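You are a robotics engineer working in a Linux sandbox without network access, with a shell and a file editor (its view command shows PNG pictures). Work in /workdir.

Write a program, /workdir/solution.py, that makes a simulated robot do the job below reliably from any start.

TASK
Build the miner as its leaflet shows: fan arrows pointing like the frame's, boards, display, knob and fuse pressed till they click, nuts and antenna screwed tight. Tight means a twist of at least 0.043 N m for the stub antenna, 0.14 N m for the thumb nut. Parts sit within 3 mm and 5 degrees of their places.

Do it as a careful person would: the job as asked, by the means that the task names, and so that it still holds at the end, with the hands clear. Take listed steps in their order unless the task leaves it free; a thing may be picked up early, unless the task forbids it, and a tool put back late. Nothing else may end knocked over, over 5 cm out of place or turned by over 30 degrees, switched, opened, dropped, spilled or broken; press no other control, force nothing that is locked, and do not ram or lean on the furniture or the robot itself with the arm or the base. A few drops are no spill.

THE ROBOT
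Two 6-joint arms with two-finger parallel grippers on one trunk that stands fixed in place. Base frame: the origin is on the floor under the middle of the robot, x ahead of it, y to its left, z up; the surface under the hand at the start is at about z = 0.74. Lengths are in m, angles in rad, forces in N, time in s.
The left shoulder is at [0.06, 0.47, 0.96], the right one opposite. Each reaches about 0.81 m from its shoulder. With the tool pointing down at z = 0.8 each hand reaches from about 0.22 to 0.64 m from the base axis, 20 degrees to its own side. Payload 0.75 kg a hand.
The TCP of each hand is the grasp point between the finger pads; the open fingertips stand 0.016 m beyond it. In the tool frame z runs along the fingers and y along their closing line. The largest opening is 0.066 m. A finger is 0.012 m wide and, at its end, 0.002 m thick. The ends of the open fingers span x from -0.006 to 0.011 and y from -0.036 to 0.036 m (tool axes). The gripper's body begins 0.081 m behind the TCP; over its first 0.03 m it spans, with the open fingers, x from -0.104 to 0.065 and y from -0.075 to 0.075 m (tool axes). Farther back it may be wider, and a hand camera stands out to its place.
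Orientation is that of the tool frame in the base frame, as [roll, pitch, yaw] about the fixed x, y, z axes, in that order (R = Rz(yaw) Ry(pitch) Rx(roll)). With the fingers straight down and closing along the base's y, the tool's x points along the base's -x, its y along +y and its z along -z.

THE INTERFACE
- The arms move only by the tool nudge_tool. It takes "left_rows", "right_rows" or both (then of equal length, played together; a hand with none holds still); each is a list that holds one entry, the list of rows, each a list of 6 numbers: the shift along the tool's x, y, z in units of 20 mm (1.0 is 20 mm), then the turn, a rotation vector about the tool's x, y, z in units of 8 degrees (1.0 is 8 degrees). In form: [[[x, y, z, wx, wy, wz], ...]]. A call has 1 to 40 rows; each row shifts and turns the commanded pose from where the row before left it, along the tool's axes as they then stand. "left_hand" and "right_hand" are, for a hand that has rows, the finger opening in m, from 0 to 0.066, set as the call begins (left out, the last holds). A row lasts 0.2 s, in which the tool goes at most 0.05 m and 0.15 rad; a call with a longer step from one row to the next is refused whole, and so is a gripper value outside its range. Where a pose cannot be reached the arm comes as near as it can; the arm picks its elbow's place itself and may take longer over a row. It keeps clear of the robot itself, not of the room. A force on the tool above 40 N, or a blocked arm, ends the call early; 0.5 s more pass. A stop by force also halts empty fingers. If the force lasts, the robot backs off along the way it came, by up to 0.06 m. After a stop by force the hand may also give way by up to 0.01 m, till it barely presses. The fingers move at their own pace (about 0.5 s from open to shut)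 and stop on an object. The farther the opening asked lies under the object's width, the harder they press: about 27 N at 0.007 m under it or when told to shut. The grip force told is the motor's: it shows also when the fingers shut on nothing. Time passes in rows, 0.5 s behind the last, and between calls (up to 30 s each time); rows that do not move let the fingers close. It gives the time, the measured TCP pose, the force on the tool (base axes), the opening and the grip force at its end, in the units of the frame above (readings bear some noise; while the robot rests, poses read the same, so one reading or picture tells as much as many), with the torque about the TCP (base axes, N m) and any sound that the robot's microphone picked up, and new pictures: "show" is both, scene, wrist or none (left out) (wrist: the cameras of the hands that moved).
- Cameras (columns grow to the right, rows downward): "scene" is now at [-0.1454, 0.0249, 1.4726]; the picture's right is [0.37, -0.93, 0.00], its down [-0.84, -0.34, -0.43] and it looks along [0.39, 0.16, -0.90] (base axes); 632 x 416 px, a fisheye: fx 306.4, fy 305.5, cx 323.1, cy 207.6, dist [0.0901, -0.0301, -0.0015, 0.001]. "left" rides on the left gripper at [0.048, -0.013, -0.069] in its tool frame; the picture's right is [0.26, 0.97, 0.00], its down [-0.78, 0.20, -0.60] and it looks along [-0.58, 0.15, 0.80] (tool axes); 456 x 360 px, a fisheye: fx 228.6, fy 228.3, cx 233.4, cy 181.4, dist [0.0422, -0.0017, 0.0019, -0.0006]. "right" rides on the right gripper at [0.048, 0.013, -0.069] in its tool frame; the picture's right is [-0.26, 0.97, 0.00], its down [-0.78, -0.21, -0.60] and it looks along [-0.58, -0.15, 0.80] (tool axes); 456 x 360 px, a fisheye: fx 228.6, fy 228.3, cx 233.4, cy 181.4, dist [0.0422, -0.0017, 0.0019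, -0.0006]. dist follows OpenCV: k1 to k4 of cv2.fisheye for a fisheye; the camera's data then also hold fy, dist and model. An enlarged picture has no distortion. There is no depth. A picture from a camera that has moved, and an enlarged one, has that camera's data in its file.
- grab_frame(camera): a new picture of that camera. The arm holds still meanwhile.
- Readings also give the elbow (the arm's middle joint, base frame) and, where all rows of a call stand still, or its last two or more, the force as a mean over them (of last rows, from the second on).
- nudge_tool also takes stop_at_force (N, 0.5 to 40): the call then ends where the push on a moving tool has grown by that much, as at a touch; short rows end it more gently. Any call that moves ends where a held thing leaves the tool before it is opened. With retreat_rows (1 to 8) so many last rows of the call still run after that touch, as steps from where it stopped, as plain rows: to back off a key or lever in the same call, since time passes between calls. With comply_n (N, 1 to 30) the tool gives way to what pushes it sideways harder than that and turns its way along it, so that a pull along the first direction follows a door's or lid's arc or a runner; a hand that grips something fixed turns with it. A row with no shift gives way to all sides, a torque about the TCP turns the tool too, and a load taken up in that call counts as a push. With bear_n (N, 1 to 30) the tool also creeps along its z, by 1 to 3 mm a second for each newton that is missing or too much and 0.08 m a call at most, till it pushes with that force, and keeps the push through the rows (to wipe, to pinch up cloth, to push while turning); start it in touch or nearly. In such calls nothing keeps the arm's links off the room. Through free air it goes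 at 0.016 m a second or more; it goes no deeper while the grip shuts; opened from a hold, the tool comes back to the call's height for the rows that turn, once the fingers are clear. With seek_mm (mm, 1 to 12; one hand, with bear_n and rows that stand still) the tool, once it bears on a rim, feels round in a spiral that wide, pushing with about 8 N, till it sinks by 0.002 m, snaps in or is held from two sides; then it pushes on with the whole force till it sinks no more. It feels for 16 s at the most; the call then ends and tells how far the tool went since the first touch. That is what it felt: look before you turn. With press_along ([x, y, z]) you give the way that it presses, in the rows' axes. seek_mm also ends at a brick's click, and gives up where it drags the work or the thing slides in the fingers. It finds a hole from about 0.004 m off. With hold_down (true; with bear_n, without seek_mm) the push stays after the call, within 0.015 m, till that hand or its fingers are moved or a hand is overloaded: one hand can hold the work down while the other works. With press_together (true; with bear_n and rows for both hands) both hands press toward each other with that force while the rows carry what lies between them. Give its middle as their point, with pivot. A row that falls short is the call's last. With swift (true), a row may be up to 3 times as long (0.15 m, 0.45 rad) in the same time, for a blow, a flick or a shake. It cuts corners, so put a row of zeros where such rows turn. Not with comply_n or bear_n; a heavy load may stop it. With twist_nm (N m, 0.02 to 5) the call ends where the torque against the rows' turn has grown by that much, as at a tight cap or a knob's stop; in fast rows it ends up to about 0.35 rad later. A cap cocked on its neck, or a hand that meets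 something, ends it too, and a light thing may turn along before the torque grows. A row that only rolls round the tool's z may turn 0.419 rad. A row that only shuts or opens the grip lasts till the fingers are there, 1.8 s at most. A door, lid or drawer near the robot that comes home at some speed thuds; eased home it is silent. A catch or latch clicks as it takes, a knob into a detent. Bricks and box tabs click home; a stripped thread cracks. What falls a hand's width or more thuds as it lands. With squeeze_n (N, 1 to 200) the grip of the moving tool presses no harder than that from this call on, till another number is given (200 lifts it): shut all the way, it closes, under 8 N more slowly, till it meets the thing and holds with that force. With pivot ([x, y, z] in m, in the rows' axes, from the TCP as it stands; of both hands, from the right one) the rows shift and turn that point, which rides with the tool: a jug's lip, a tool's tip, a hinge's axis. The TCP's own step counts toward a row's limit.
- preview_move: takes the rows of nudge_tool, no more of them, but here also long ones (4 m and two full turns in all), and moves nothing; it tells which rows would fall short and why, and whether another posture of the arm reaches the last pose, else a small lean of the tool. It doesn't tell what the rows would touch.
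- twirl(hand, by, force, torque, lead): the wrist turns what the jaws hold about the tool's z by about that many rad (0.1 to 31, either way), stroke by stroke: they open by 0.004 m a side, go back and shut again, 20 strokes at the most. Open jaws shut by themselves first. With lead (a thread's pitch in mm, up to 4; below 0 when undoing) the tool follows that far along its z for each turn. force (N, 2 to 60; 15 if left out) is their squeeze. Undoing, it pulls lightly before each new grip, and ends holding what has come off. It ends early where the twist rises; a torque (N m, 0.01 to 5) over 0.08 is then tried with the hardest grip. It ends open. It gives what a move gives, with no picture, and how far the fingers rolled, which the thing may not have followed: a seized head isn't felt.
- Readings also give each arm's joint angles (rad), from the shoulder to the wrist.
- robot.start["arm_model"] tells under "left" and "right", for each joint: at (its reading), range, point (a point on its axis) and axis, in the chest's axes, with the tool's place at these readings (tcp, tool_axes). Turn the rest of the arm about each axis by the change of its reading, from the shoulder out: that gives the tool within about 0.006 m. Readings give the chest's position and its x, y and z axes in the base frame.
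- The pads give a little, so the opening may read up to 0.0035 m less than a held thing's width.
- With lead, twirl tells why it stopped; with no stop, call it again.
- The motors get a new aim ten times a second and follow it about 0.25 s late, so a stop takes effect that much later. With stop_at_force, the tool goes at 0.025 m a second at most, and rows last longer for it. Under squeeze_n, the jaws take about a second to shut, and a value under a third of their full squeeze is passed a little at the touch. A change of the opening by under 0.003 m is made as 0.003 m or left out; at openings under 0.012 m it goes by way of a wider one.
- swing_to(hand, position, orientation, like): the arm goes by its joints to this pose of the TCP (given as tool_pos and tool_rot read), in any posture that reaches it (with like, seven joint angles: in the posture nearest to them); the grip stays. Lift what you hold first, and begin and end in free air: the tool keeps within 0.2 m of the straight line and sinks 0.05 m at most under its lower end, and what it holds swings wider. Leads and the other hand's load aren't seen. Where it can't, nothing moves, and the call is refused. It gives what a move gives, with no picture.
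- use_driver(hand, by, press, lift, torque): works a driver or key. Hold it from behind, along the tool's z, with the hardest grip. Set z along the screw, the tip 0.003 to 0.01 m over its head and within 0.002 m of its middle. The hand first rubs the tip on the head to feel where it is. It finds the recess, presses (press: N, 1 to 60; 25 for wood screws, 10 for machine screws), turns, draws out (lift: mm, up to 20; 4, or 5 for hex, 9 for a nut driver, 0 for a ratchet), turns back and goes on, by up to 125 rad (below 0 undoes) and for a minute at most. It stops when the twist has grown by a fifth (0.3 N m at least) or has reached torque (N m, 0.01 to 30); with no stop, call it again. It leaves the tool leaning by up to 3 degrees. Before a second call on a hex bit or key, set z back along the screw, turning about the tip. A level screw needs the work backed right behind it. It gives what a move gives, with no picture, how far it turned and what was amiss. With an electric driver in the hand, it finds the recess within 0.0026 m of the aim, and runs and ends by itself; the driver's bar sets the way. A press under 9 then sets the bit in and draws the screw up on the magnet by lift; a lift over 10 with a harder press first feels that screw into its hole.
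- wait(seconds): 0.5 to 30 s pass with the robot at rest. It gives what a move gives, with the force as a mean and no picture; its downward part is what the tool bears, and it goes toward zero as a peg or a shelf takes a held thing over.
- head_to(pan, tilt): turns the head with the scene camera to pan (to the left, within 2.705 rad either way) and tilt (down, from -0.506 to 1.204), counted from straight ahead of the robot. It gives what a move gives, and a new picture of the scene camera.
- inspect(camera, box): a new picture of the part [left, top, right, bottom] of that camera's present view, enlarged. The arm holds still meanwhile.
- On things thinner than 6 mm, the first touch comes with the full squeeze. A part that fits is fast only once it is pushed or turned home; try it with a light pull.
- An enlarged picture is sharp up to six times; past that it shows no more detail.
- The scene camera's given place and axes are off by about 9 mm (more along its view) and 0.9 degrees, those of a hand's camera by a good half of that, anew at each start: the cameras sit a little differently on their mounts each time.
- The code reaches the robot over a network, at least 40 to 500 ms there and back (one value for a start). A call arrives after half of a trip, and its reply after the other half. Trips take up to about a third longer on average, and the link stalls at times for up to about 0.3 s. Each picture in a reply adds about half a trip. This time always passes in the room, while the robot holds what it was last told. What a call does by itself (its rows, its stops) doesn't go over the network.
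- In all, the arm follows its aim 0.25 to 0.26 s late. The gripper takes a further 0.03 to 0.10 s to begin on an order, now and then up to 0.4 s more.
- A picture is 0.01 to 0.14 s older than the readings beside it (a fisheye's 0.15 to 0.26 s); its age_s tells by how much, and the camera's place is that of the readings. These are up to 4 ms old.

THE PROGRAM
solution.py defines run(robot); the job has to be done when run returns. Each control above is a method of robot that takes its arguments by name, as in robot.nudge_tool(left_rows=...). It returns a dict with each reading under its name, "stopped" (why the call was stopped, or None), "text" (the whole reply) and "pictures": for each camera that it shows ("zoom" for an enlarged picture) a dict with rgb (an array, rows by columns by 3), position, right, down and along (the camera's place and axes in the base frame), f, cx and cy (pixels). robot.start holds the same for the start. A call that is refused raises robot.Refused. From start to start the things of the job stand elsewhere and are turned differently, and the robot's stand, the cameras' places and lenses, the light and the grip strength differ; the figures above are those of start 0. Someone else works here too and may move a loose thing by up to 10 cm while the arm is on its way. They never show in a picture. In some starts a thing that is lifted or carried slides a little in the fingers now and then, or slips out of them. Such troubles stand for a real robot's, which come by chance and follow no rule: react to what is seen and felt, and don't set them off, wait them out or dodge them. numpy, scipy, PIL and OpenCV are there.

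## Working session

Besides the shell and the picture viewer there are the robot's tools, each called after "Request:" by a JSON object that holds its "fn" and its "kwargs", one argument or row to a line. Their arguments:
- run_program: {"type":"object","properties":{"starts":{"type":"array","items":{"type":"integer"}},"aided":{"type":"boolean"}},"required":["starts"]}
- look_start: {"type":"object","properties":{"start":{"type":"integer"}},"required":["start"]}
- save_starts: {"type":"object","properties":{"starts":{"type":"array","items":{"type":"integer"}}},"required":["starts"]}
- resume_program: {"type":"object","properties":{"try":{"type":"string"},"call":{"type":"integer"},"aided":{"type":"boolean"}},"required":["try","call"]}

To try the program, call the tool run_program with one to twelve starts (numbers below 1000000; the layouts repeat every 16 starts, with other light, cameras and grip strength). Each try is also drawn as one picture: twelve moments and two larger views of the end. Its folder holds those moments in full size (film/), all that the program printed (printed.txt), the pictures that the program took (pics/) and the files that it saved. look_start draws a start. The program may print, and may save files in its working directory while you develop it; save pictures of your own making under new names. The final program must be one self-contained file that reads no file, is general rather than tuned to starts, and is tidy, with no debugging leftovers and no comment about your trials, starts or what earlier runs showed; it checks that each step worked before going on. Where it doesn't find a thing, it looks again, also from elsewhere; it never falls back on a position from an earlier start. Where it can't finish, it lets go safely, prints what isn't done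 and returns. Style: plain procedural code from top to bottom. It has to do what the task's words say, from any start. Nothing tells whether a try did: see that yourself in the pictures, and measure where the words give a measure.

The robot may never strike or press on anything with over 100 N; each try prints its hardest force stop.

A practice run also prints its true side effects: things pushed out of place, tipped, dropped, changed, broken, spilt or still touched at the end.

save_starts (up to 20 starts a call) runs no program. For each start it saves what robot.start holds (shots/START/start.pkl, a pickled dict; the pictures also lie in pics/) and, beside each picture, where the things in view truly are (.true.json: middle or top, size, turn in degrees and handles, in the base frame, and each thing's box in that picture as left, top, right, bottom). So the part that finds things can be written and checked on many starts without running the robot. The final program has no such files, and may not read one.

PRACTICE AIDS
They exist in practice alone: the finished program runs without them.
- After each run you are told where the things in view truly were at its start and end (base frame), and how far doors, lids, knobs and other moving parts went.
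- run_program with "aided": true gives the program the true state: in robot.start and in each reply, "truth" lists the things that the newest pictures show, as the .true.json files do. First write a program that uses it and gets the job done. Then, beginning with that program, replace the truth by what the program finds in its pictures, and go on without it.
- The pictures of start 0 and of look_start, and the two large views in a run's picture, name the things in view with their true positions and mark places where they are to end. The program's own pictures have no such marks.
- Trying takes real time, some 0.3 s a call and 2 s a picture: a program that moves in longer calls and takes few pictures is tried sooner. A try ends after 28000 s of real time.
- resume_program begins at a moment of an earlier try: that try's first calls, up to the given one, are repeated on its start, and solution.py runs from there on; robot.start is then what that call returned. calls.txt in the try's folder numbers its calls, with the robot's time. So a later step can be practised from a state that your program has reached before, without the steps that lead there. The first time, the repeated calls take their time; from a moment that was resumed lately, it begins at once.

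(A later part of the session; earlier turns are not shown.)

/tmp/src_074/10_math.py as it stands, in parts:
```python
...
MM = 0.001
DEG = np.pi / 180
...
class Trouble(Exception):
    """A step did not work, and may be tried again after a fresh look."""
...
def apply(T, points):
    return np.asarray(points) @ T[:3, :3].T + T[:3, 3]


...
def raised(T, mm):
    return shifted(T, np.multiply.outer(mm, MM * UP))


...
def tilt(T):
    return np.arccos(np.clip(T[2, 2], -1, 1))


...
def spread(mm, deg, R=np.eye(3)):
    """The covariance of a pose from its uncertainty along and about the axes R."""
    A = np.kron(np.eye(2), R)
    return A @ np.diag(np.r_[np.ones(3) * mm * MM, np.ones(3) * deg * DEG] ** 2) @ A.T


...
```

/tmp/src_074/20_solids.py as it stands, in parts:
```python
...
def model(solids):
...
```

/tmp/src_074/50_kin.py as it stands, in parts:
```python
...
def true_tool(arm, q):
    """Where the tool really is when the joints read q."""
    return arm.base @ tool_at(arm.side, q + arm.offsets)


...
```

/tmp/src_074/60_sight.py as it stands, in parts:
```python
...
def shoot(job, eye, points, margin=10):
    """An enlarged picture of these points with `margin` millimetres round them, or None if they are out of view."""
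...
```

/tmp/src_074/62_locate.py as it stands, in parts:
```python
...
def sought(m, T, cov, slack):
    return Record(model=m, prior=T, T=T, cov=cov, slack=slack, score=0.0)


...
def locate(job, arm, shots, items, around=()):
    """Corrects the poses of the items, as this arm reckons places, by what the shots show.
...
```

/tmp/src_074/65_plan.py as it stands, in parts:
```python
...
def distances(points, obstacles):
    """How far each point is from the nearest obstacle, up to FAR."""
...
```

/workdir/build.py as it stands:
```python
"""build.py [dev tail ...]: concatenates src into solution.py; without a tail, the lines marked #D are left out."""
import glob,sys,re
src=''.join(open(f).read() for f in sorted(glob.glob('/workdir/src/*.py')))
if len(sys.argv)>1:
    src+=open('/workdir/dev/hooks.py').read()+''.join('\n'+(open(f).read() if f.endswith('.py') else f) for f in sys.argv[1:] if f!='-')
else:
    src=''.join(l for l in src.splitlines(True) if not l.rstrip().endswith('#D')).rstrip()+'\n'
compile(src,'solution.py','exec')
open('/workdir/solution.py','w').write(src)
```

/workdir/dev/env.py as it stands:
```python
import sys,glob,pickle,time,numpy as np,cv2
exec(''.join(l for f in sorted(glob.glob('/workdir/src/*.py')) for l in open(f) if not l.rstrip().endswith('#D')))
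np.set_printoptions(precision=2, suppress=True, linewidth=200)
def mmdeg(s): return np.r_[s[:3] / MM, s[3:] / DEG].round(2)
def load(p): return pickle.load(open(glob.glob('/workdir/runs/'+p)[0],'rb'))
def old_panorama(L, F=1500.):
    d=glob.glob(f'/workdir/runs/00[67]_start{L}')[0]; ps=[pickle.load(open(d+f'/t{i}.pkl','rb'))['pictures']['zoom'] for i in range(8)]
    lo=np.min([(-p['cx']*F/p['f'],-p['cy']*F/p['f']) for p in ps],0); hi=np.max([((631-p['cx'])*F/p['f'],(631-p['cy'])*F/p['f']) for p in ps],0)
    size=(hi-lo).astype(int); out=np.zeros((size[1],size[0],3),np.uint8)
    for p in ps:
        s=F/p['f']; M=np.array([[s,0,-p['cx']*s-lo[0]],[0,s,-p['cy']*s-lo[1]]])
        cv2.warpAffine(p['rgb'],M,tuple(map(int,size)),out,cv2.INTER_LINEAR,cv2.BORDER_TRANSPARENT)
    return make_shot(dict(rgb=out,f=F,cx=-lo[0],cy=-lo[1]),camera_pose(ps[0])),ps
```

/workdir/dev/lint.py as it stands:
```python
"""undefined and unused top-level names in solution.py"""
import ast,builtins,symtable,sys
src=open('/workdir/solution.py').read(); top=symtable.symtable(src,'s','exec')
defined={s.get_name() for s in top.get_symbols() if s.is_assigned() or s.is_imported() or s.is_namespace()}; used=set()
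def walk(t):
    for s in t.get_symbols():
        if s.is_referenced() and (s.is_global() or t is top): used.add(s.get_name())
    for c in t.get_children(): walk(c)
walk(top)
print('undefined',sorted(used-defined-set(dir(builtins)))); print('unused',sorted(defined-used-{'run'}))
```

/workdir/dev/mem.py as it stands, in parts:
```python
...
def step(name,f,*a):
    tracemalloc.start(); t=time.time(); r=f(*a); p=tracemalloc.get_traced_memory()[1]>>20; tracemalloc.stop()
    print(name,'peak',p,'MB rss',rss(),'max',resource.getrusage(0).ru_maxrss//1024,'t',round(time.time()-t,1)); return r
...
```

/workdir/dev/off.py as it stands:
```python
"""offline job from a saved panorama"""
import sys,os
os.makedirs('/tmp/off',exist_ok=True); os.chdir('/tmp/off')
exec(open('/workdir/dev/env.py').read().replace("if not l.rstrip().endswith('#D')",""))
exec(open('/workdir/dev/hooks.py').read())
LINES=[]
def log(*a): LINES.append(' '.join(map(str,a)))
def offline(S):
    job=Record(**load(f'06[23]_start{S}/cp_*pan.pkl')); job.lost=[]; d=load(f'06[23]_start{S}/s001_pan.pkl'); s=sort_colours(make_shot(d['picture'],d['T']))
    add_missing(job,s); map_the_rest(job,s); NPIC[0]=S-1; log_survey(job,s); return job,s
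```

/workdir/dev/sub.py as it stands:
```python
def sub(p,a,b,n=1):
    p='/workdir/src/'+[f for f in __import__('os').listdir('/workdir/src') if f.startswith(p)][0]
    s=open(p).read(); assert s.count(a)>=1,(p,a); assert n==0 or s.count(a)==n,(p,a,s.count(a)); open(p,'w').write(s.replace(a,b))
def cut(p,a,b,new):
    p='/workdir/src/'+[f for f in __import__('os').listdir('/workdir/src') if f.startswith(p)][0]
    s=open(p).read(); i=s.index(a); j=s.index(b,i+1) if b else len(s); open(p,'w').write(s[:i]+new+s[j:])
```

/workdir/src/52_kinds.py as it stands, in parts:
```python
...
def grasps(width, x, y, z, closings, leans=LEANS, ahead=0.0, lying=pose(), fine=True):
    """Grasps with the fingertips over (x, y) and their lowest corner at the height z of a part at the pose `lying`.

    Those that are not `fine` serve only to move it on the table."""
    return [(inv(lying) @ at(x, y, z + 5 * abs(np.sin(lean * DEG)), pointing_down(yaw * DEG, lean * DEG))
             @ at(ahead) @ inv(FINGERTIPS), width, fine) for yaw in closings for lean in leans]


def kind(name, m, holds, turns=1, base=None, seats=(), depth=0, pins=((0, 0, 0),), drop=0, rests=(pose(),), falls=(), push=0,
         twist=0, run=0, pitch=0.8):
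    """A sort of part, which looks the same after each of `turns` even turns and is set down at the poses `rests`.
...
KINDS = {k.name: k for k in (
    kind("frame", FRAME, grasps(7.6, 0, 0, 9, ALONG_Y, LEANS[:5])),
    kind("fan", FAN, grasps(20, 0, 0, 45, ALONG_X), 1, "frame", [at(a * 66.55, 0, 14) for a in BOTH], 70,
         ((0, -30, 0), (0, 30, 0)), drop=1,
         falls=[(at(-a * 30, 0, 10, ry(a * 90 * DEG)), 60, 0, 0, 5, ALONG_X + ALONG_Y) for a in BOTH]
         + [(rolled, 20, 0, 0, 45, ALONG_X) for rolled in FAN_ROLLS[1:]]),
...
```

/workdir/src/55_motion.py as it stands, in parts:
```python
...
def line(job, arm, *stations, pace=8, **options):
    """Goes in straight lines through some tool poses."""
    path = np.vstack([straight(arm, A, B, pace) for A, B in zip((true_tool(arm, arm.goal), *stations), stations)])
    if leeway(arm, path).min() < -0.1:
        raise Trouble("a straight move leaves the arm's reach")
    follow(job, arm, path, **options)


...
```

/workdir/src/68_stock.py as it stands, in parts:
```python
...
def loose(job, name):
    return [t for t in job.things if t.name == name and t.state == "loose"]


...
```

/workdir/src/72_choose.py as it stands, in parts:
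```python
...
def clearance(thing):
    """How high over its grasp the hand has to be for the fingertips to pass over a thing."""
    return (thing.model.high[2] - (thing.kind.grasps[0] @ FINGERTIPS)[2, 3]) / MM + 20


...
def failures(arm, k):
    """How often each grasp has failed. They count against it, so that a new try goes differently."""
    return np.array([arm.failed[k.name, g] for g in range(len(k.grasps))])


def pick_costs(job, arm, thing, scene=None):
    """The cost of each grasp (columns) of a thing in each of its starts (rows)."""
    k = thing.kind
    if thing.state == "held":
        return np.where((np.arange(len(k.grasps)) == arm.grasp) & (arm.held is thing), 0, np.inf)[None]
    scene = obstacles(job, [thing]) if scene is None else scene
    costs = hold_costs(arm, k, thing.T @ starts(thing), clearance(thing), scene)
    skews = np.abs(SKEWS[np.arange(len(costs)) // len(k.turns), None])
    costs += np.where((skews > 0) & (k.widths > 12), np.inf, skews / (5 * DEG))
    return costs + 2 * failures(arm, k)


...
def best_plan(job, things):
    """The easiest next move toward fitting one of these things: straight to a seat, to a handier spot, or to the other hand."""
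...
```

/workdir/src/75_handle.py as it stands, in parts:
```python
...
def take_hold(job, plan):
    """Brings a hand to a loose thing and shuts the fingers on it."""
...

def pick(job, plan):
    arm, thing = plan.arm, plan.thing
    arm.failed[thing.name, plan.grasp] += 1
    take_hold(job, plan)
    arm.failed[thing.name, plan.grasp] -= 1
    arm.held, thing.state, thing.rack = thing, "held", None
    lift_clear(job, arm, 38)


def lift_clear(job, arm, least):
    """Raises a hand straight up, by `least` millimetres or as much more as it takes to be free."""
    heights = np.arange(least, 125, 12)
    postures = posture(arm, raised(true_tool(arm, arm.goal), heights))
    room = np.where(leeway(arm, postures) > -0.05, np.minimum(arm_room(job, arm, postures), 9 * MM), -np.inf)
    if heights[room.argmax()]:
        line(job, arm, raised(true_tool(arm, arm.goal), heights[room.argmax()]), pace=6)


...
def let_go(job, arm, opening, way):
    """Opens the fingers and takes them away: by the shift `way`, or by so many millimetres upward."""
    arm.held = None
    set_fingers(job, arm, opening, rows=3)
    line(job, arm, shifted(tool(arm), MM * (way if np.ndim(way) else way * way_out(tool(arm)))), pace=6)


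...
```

```bash
cd /workdir; cat > /tmp/e2.py <<'EOF'
exec(open('dev/sub.py').read())
sub('72', '''def pick_costs(job, arm, thing, scene=None):''', '''def holder_of(job, thing):
    """The holder in which a fuse stands, if any. It may be wedged there, and comes out best when taken by its ends, from the side."""
    upright = thing.name == "fuse" and tilt(thing.T) < 10 * DEG
    return next((t for t in loose(job, "holder") if upright and distances(thing.T[:3, 3], [(t.model, t.T)]) < 3 * MM), None)


def pick_costs(job, arm, thing, scene=None):''')
sub('72', '''    return costs + 2 * failures(arm, k)
''', '''    if holder_of(job, thing):
        costs += 20 * ((k.widths < 12) | (k.grasps[:, 2, 2] < -0.8) | ~k.fine)
    return costs + 2 * failures(arm, k)
''')
cut('75', 'def pick(job, plan):', 'def lift_clear', '''def comes_along(job, arm, holder):
    """Lifts the hand a little and looks whether the holder rises with it. If so, it is set down again."""
    start, scores = true_tool(arm, arm.goal), []
    line(job, arm, raised(start, 20), pace=6, calm=True)
    shots = [shoot(job, eye, apply(holder.T, holder.model.outline), 30) for eye in (job.head, arm.eye)]
    for height in (0, 20):
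        item = sought(holder.model, raised(holder.T, height), spread((4, 4, 1.5), (2, 2, 4)), 14)
        locate(job, arm, [s for s in shots if s], [item])
        scores.append(item.score * (abs(item.step[2]) < 6 * MM))
    log('  holder stays/rises', scores)  #D
    if scores[1] > scores[0]:
        line(job, arm, raised(start, -1), pace=3)
    return scores[1] > scores[0]


def pick(job, plan):
    arm, thing, holder = plan.arm, plan.thing, holder_of(job, plan.thing)
    arm.failed[thing.name, plan.grasp] += 1
    take_hold(job, plan)
    if holder and comes_along(job, arm, holder):
        let_go(job, arm, arm.width + 16, clearance(thing))
        raise Trouble("the %s is stuck in its holder" % thing.name)
    arm.failed[thing.name, plan.grasp] -= 1
    arm.held, thing.state, thing.rack = thing, "held", None
    lift_clear(job, arm, 38)


''')
EOF
python3 /tmp/e2.py; cat > /tmp/t9.py <<'EOF'
exec(open('/workdir/dev/env.py').read())
job = Record(**load('074_start124/cp_1069*')); job.threads={}
for t in job.things:
    if t.kind: t.kind = KINDS[t.name]; t.model = t.kind.model
fuse = loose(job,'fuse')[0]
print(holder_of(job,fuse) is not None, [t.name for t in job.things if t.state=='loose'])
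t=time.time(); p=best_plan(job,[fuse]); print(p.action.__name__, p.cost, p.grasp, p.arm.name, time.time()-t)
for L in (1,):
    job=pickle.load(open(f'/tmp/off/job{L}.pkl','rb'))
    job = job if hasattr(job,'things') else Record(**job)
    f=loose(job,'fuse')[0]; print(L, tilt(f.T)/DEG, holder_of(job,f))
EOF
python3 /tmp/t9.py; cat dev/sim.py | head -70
```

```text
True ['holder', 'deck cradle', 'control cradle', 'fuse']
fit_part 7.731778983207624 30 right 1.3173508644104004
"""offline plan simulation; env SEED varies the arms' errors, DROPS=n tries n falls of each part"""
exec(open('/workdir/dev/off.py').read())
import copy
OUT=[]; SEED=int(os.environ.get('SEED',0)); DROPS=int(os.environ.get('DROPS',0))
def survey(job): job.surveyed=True
def look_around(job,name): pass
def stage(*a): pass
def learn_errors(*a): pass
def draw_rack(job,plan,shift): r=plan.thing.rack; move_group([r]+racked(job,r),shifted(r.T,shift)); OUT.append('draw')
def lean(T): return round(np.arccos(np.clip(-T[2,2],-1,1))/DEG)
def carry_out(job,p):
    if not np.isfinite(p.cost): raise Trouble('inf plan')
    t,k=p.thing,p.thing.kind; job.surveyed=False
    tag=t.name.split()[-1][:4]+p.arm.name[0].upper()
    if p.action is shove: t.T=shifted(t.T,p.shift*6/7); OUT.append(f'SHOVE{tag}'); return
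    p.arm.held=None; t.rack=None
    if p.action is fit_part:
        b=fitted(job,k.base)[0]; s=k.seats[p.place]@p.turned; t.T,t.on_frame,t.state,t.place,t.rack=b.T@s,b.on_frame@s,'fitted',p.place,miner(job)[0]
        if p.cost>6: OUT.append(f'{tag}{p.cost:.0f}')
    elif p.action is hand_over:
        a=other(job,p.arm); a.held,a.grasp,t.state=t,p.next_grasp,'held'; OUT.append(f'HAND{tag}{p.cost:.0f}/r{p.room/MM:.0f}/z{p.meeting[2,3]:.2f}')
    else:
        t.T,t.state=p.spot,'loose'; OUT.append(f'>{tag}{p.cost:.0f}')
def why(job,t):
    k=t.kind; out=[]
    named=[('stand',(STAND,pose()))]+[('scen',x) for x in job.scenery]+[(o.name,(o.model,o.T)) for o in job.things if o is not t]
    for arm in job.arms:
        T=((t.T@k.turns)[:,None]@k.grasps).reshape(-1,4,4); W=np.tile(k.widths,len(k.turns)); c0=strain(arm,T); c=np.maximum(c0,strain(arm,raised(T,clearance(t)))); ok=np.flatnonzero(np.isfinite(c))
        if not len(ok): out.append(f'{arm.name[0]}:reach{np.isfinite(c0).sum()}'); continue
        r=[hand_room(arm,T[i],least_opening(W[i]),[x for _,x in named]) for i in ok]; i=ok[np.argmax(r)]
        n=min([('table',[])]+[(n,[x]) for n,x in named],key=lambda a:hand_room(arm,T[i],least_opening(W[i]),a[1]))[0]
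        out.append(f'{arm.name[0]}:{len(ok)} room{max(r)/MM:.1f} {n} lean{lean(T[i])}'+(f' seat{seat_options(job,arm,t).min():.0f}' if k.base else ''))
    return f'@{(t.T[:2,3]/MM).round()} '+', '.join(out)
def clone(job):
    memo={id(x):x for t in job.things for x in (t.model,t.kind)}; memo.update({id(m):m for m,_ in job.scenery})
    return copy.deepcopy(job,memo)
def fit_one(job,k):
    n=len(free_seats(job,k))
    for _ in range(7):
        if len(free_seats(job,k))<n: return True
        try: carry_out(job,next_plan(job,k.name))
        except Trouble as e: break
    OUT.append('FAIL['+k.name+(' '+why(job,loose(job,k.name)[0])+']' if loose(job,k.name) else ' unseen]'))
    t=([a.held for a in job.arms if a.held] or loose(job,k.name) or [None])[0]
    for a in job.arms: a.held=None
    if t is None: t=new_thing(k.name,pose()); job.things.append(t)
    n=free_seats(job,k)[0]; b=fitted(job,k.base)[0]; t.T,t.on_frame,t.state,t.place,t.rack=b.T@k.seats[n],b.on_frame@k.seats[n],'fitted',n,miner(job)[0]
def drop(job,k,rng):
    t=loose(job,k.name)[0]; table=table_map(obstacles(job,[t]))
    for _ in range(200):
        p=t.T[:2,3]+rng.uniform(0,1)*(miner(job)[0].T[:2,3]-t.T[:2,3])+rng.normal(0,.03,2); rests=k.rests+k.falls; r=rng.integers(len(rests))
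        T=pose((*p,TABLE),rz(rng.uniform(0,6.3)))@rests[r]
        if footprint_room(table,k.model,T[None])[0]>2*MM: t.T,t.rack=T,None; job.things=[x for x in job.things if x is t or x.kind is not k or x.state=='fitted']; return r
def prepared(L,rng):
    job=Record(**pickle.load(open(f'/tmp/off/job{L}.pkl','rb')))
    for t in job.things:
        t.tumbled=False
        if t.kind: t.kind=KINDS[t.name]; t.model=t.kind.model
    for a in job.arms: a.failed=Counter(); a.offsets=rng.normal(0,1.5*DEG,6)*(SEED>0); a.grasp=0
    frame=loose(job,'frame')[0]; F=[t for t in pickle.load(open('/workdir/dev/truth.pkl','rb'))[L%16] if t['name']=='miner frame'][0]
    A=pose(np.r_[F['centre'][:2],TABLE]-frame.T[:3,3]+np.r_[rng.normal(0,.005,2),0]*(SEED>0))
    for t in job.things: t.T=A@t.T
    job.scenery=[(m,A@T) for m,T in job.scenery]; job.surveyed=True; job.mark=0; job.calibration=np.zeros(45)
    return job,frame
if __name__=='__main__' and len(sys.argv)>1:
  for L in map(int,sys.argv[1:]):
    rng=np.random.default_rng(L+100*SEED); job,frame=prepared(L,rng); OUT.clear(); t0=time.time()
    try: set_up_frame(job)
    except Trouble as e: OUT.append('FAIL frame '+why(job,frame)); frame.T=pose((.3,-.02,TABLE)); job.things=[t for t in job.things if t is frame or not t.kind or t.rack or norm(t.T[:2,3]-(.3,-.02))>.12]
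    frame.state='fitted'; f=frame.TTraceback (most recent call last):
  File "/tmp/t9.py", line 9, in <module>
    job=pickle.load(open(f'/tmp/off/job{L}.pkl','rb'))
                    ~~~~^^^^^^^^^^^^^^^^^^^^^^^^^^^^^
FileNotFoundError: [Errno 2] No such file or directory: '/tmp/off/job1.pkl'
```

```bash
cd /workdir; sed -i 's/for L in (1,)/for L in (17,)/' /tmp/t9.py; python3 /tmp/t9.py; cat dev/t_drop.py | head -40; cat dev/ev.sh; grep -h "HAND at" runs/0[67]*/log.txt | cut -c1-200
```

```text
True ['holder', 'deck cradle', 'control cradle', 'fuse']
fit_part 7.731778983207624 30 right 1.6737654209136963
17 20.077783544334615 None

def drop(job, thing, rng):
    plan = easiest_pick(job, thing); arm = plan.arm
    pick(job, plan)
    spots = table_spots(np.arange(0.27, 0.6, 0.02), np.arange(-0.5, 0.5, 0.02), 8)
    room = footprint_room(table_map(obstacles(job)), thing.model, spots)
    T = raised(spots, rng.uniform(50, 130)) @ inv(arm.grip)
    cost = strain(arm, T) - np.minimum(room, 70 * MM) / (10 * MM) + rng.uniform(0, 1, len(T))
    n = cost.argmin()
    travel(job, arm, posture(arm, shifted(T[n], (0, arm.side * 0.03, 0))), pace=1.0)
    arm.held = None; forget(job, thing)
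    follow(job, arm, posture(arm, np.array([shifted(T[n], (0, arm.side * s, 0)) for s in (0.025, 0.015, 0, -0.015, -0.02)])), opening=arm.width + 8)
    s = norm(thing.model.high - thing.model.low) / MM / 2
    job.scenery.append((model([box(WHITE, -s, s, -s, s, 0, 20)]), spots[n]))
    log('DROPPED', thing.name, T[n][:3, 3]); job.dropped.append((thing.name, T[n][:3, 3]))

def run(robot):
    job = new_job(robot); job.dropped = []
    persevere(job, get_ready)
    persevere(job, set_up_frame)
    rng = np.random.default_rng(int(os.getcwd().split('start')[-1]))
    for name in ('hash board', 'fan guard', 'fan', 'deck', 'control board', 'hash board', 'side panel', 'bus bar', 'fan', 'thumb nut', 'display', 'knob', 'antenna', 'fuse', 'thumb nut', 'bus bar'):
        for thing in loose(job, name):
            try:
                drop(job, thing, rng); break
            except Trouble as t:
                log('TROUBLE', t); get_clear(job)
    park(job)
    shot = panorama(job); keep('pan', shot); cv2.imwrite('pan.jpg', shot.rgb[..., ::-1])
    pickle.dump(job.robot.wait(seconds=0.5).get('truth'), open('truth.pkl', 'wb')); job.calls += 1
    stage(job, 'dropped')
run = guarded(run)
#!/bin/bash
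# ev.sh RUN: one line of events per start
for d in /workdir/runs/$1*; do echo "== $(basename $d) L$(( ${d##*start} % 16 )) $(tail -1 $d/log.txt | cut -c1-6) fitted $(grep -c FITTED $d/log.txt) pokes $(grep -c poked $d/log.txt)"
grep -E "TROUBLE|ERROR|DRAW|REFUSED|gone|stopped|thud|crack|STUCK|HAND" $d/log.txt | sed -E 's/ +/ /g; s/; the commanded pose.*//; s/line [0-9]+, in //g' | cut -c1-${2:-190}; done
[1140]   HAND at [('left', array([0.27, 0.56, 1.1 ]), 66.0, None, None), ('right', array([ 0.29, -0.02,  0.79]), 7.2, 'frame', array([ 0.41, -0.05,  0.74]))]
[1169]   HAND at [('left', array([0.28, 0.56, 1.1 ]), 66.0, None, None), ('right', array([ 0.31, -0.03,  0.79]), 7.2, 'frame', array([ 0.32, -0.03,  0.74]))]
[1895]   HAND at [('left', array([0.27, 0.56, 1.1 ]), 0.0, None, None), ('right', array([0.37, 0.01, 0.85]), 19.0, 'thumb nut', array([ 0.48, -0.12,  0.74]))]
[ 615]   HAND at [('left', array([0.28, 0.56, 1.1 ]), 1.3, 'fan guard', array([0.41, 0.18, 0.75]))]
[ 266]   HAND at [('left', array([0.42, 0.1 , 0.79]), 7.0, 'frame', array([0.42, 0.09, 0.74]))]
[ 195]   HAND at [('left', array([0.28, 0.56, 1.1 ]), 66.0, None, None), ('right', array([ 0.41, -0.06,  0.79]), 7.1, 'frame', array([ 0.41, -0.05,  0.74]))]
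[ 516]   HAND at [('left', array([0.33, 0.23, 0.81]), 0.8, 'hash board', array([0.33, 0.22, 0.74]))]
[ 635]   HAND at [('left', array([0.27, 0.56, 1.1 ]), 65.7, None, None), ('right', array([ 0.37, -0.05,  0.79]), 10.9, 'bus bar', array([ 0.38, -0.04,  0.74]))]
[1267]   HAND at [('left', array([0.27, 0.56, 1.1 ]), 65.6, None, None), ('right', array([ 0.38, -0.01,  0.85]), 18.4, None, None)]
[1290]   HAND at [('left', array([ 0.22, -0.04,  0.84]), 0.0, None, None), ('right', array([ 0.36, -0.02,  0.85]), 18.4, None, None)]
[1430]   HAND at [('left', array([0.27, 0.56, 1.1 ]), 65.6, None, None), ('right', array([ 0.28, -0.56,  1.09]), 18.2, 'thumb nut', array([ 0.35, -0.03,  0.83]))]
```

```bash
cd /workdir && wc -l src/*.py && python3 build.py "run = guarded(run)" && python3 dev/lint.py; cat dev/hooks.py
```

```text
   136 src/10_math.py
   100 src/20_solids.py
   143 src/30_models.py
   207 src/40_vision.py
    79 src/50_kin.py
    67 src/52_kinds.py
   190 src/55_motion.py
   113 src/60_sight.py
    55 src/62_locate.py
   176 src/65_plan.py
   208 src/66_find.py
   231 src/68_stock.py
    76 src/70_start.py
   358 src/72_choose.py
   551 src/75_handle.py
   172 src/80_job.py
  2862 total
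undefined []
unused ['dump_trace', 'keep', 'os', 'restore', 'sys', 'trace', 'true_things']

# ======== development aids (not part of the final program)
import pickle, time, os, sys
np.set_printoptions(precision=2, suppress=True, linewidth=220)
LOG = open('log.txt', 'w', buffering=1); T_REAL = time.time(); NPIC = [0]
def log(*a): print(f'[{time.time()-T_REAL:4.0f}]', *a, file=LOG)
def mmdeg(s): return np.r_[s[:3] / MM, s[3:] / DEG].round(2)
def called(job, control, arguments, reply):
    job.calls = getattr(job, 'calls', 0) + 1; job.reply = reply
    extra = [l for l in reply['text'].split('\n') if l and not l.startswith(("stops so far", "clock", 'left_', 'right_', 'chest', 'head', 'left joints', 'right joints'))]
    if 'left the' in (reply['stopped'] or ''): log('  HAND at', [(a.name, tool(a)[:3, 3].round(3), round(a.opening, 1), a.held and a.held.name, a.held and a.held.T[:3, 3].round(3)) for a in job.arms if a.name in reply['stopped']])
    if (reply['stopped'] or extra) and control not in ('inspect', 'head_to'): log('  call', job.calls, control, reply['stopped'], ' | '.join(e for e in extra if e[-25:] not in (reply['stopped'] or ''))[:300])
def checkpoint(job, name):
    d = {k: v for k, v in vars(job).items() if k not in ('robot', 'reply')}
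    pickle.dump(d, open(f'cp_{name}.pkl', 'wb')); log('checkpoint', name, 'call', job.calls)
def restore(robot, path):
    job = Record(**pickle.load(open(path, 'rb'))); job.robot = robot; take_readings(job, robot.start); return job
def gam(im, g=0.65): return (255 * (im / 255.) ** g).astype(np.uint8)
def overlay(shot, items, k=2, others=()):
    im = cv2.resize(gam(shot.rgb), None, fx=k, fy=k, interpolation=cv2.INTER_CUBIC)
    for n, (m, T) in enumerate(items):
        e = edge_samples(m, T, shot, [x for j, x in enumerate(items) if j != n] + list(others), 700)
        for u, v in (e.uv + 0.5) * k - 0.5: cv2.circle(im, (int(round(u * 16)), int(round(v * 16))), 9, [(255, 0, 255), (0, 255, 255), (255, 0, 0), (0, 80, 255)][n % 4], -1, cv2.LINE_AA, 4)
    return im
def show(name, shot, items=(), others=()):
    if shot is None: return
    NPIC[0] += 1; cv2.imwrite(f'o{NPIC[0]:03d}_{name}.jpg', overlay(shot, items, 1.5, others)[..., ::-1])
def keep(name, shot, **kw):
    if shot is None: return
    NPIC[0] += 1
    pickle.dump(dict(picture=dict(rgb=shot.rgb, f=shot.f, cx=shot.centre[0], cy=shot.centre[1]), T=shot.T, eye=shot.eye.name, **kw), open(f's{NPIC[0]:03d}_{name}.pkl', 'wb'))
TRACE=[]
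def trace(job, arm, *a):
    TRACE.append((arm.name, arm.q.copy(), arm.aim.copy(), *a))
def dump_trace(): pickle.dump(TRACE, open('trace.pkl','wb'))
def true_things(job, layout=0):
    tr=pickle.load(open('/workdir/dev/truth.pkl','rb'))[layout]
    out=[(t['name'],pose((*t['centre'][:2],t['foot_top_z'][0]),rz(t['yaw']*DEG))) for t in tr]
    A=landmark(job,0)@inv(out[0][1])
    return [(n,A@T) for n,T in out]
def log_locate(job, shots, items, terms, around):
    for j, it in enumerate(items):
        log('    locate', j, mmdeg(it.step), ' '.join(f'{s.eye.name[0]}:{t.found.score:.2f}/{t.found.count}/w{t.weight:.1f}' for s, t in zip(shots, terms[j::len(items)])))
    ims=[]
    for k, s in enumerate(shots):
        ims.append(overlay(s, [(t.item.model, t.found.T) for t in terms[k*len(items):(k+1)*len(items)]], 632 / s.size[0], list(around) + hands(job)))
    NPIC[0] += 1; cv2.imwrite(f'o{NPIC[0]:03d}_c{job.calls}.jpg', np.hstack(ims)[..., ::-1])
    pickle.dump(dict(shots=[dict(picture=dict(rgb=s.rgb, f=s.f, cx=s.centre[0], cy=s.centre[1]), T=s.T, eye=s.eye.name) for s in shots],
        items=[(NAME_OF.get(len(i.model.corners)), i.T, i.step) for i in items], around=[(NAME_OF.get(len(m.corners)), T) for m, T in around], hands=[(a.side, a.opening, tool(a)) for a in job.arms]), open(f's{NPIC[0]:03d}.pkl', 'wb'))
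NAME_OF={len(k.model.corners):k.name for k in KINDS.values()}
def stage(job, name, work=None):
    job.work = work; checkpoint(job, f'{job.calls:04d}_{name}')
def restore(robot, path):
    job = Record(**pickle.load(open(glob.glob('/workdir/runs/'+path)[0], 'rb'))); job.robot = robot; take_readings(job, robot.start)
    for t in job.things:
        if t.kind: t.kind = KINDS[t.name]; t.model = t.kind.model
    return job
import glob
def guarded(f):
    def run(robot):
        try: f(robot)
        except Exception:
            import traceback; t = traceback.format_exc().split('\n'); log('ERROR', ' < '.join(l.strip().split(', ',1)[1] for l in t[::-1] if l.startswith('  File')), '::', t[-2]); print(t[-2])
    return run
def log_survey(job, shot):
    log('  survey lacking', [n for n in LOOKS if lacking(job, n)], 'scenery', len(job.scenery), 'strange', len(job.strange), 'blind', len(job.blind))
    NPIC[0] += 1; im = overlay(shot, known_things(job), 1)
    for m, T in job.scenery:
        for a, b in zip(pixels(shot, apply(T, m.starts)), pixels(shot, apply(T, m.ends))): cv2.line(im, tuple(map(int, a)), tuple(map(int, b)), (255, 255, 0), 2)
    for p in pixels(shot, job.blind): cv2.circle(im, tuple(map(int, p)), 3, (255, 255, 255), -1)
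    cv2.imwrite(f'o{NPIC[0]:03d}_survey.jpg', (im[130:880, 200:2200] if shot.size[0] > 1000 else im)[..., ::-1])
    cv2.imwrite(f'p{NPIC[0]:03d}.jpg', shot.rgb[..., ::-1], [cv2.IMWRITE_JPEG_QUALITY, 97]); pickle.dump(dict(f=shot.f, cx=shot.centre[0], cy=shot.centre[1], T=shot.T), open(f'p{NPIC[0]:03d}.pkl', 'wb'))
```

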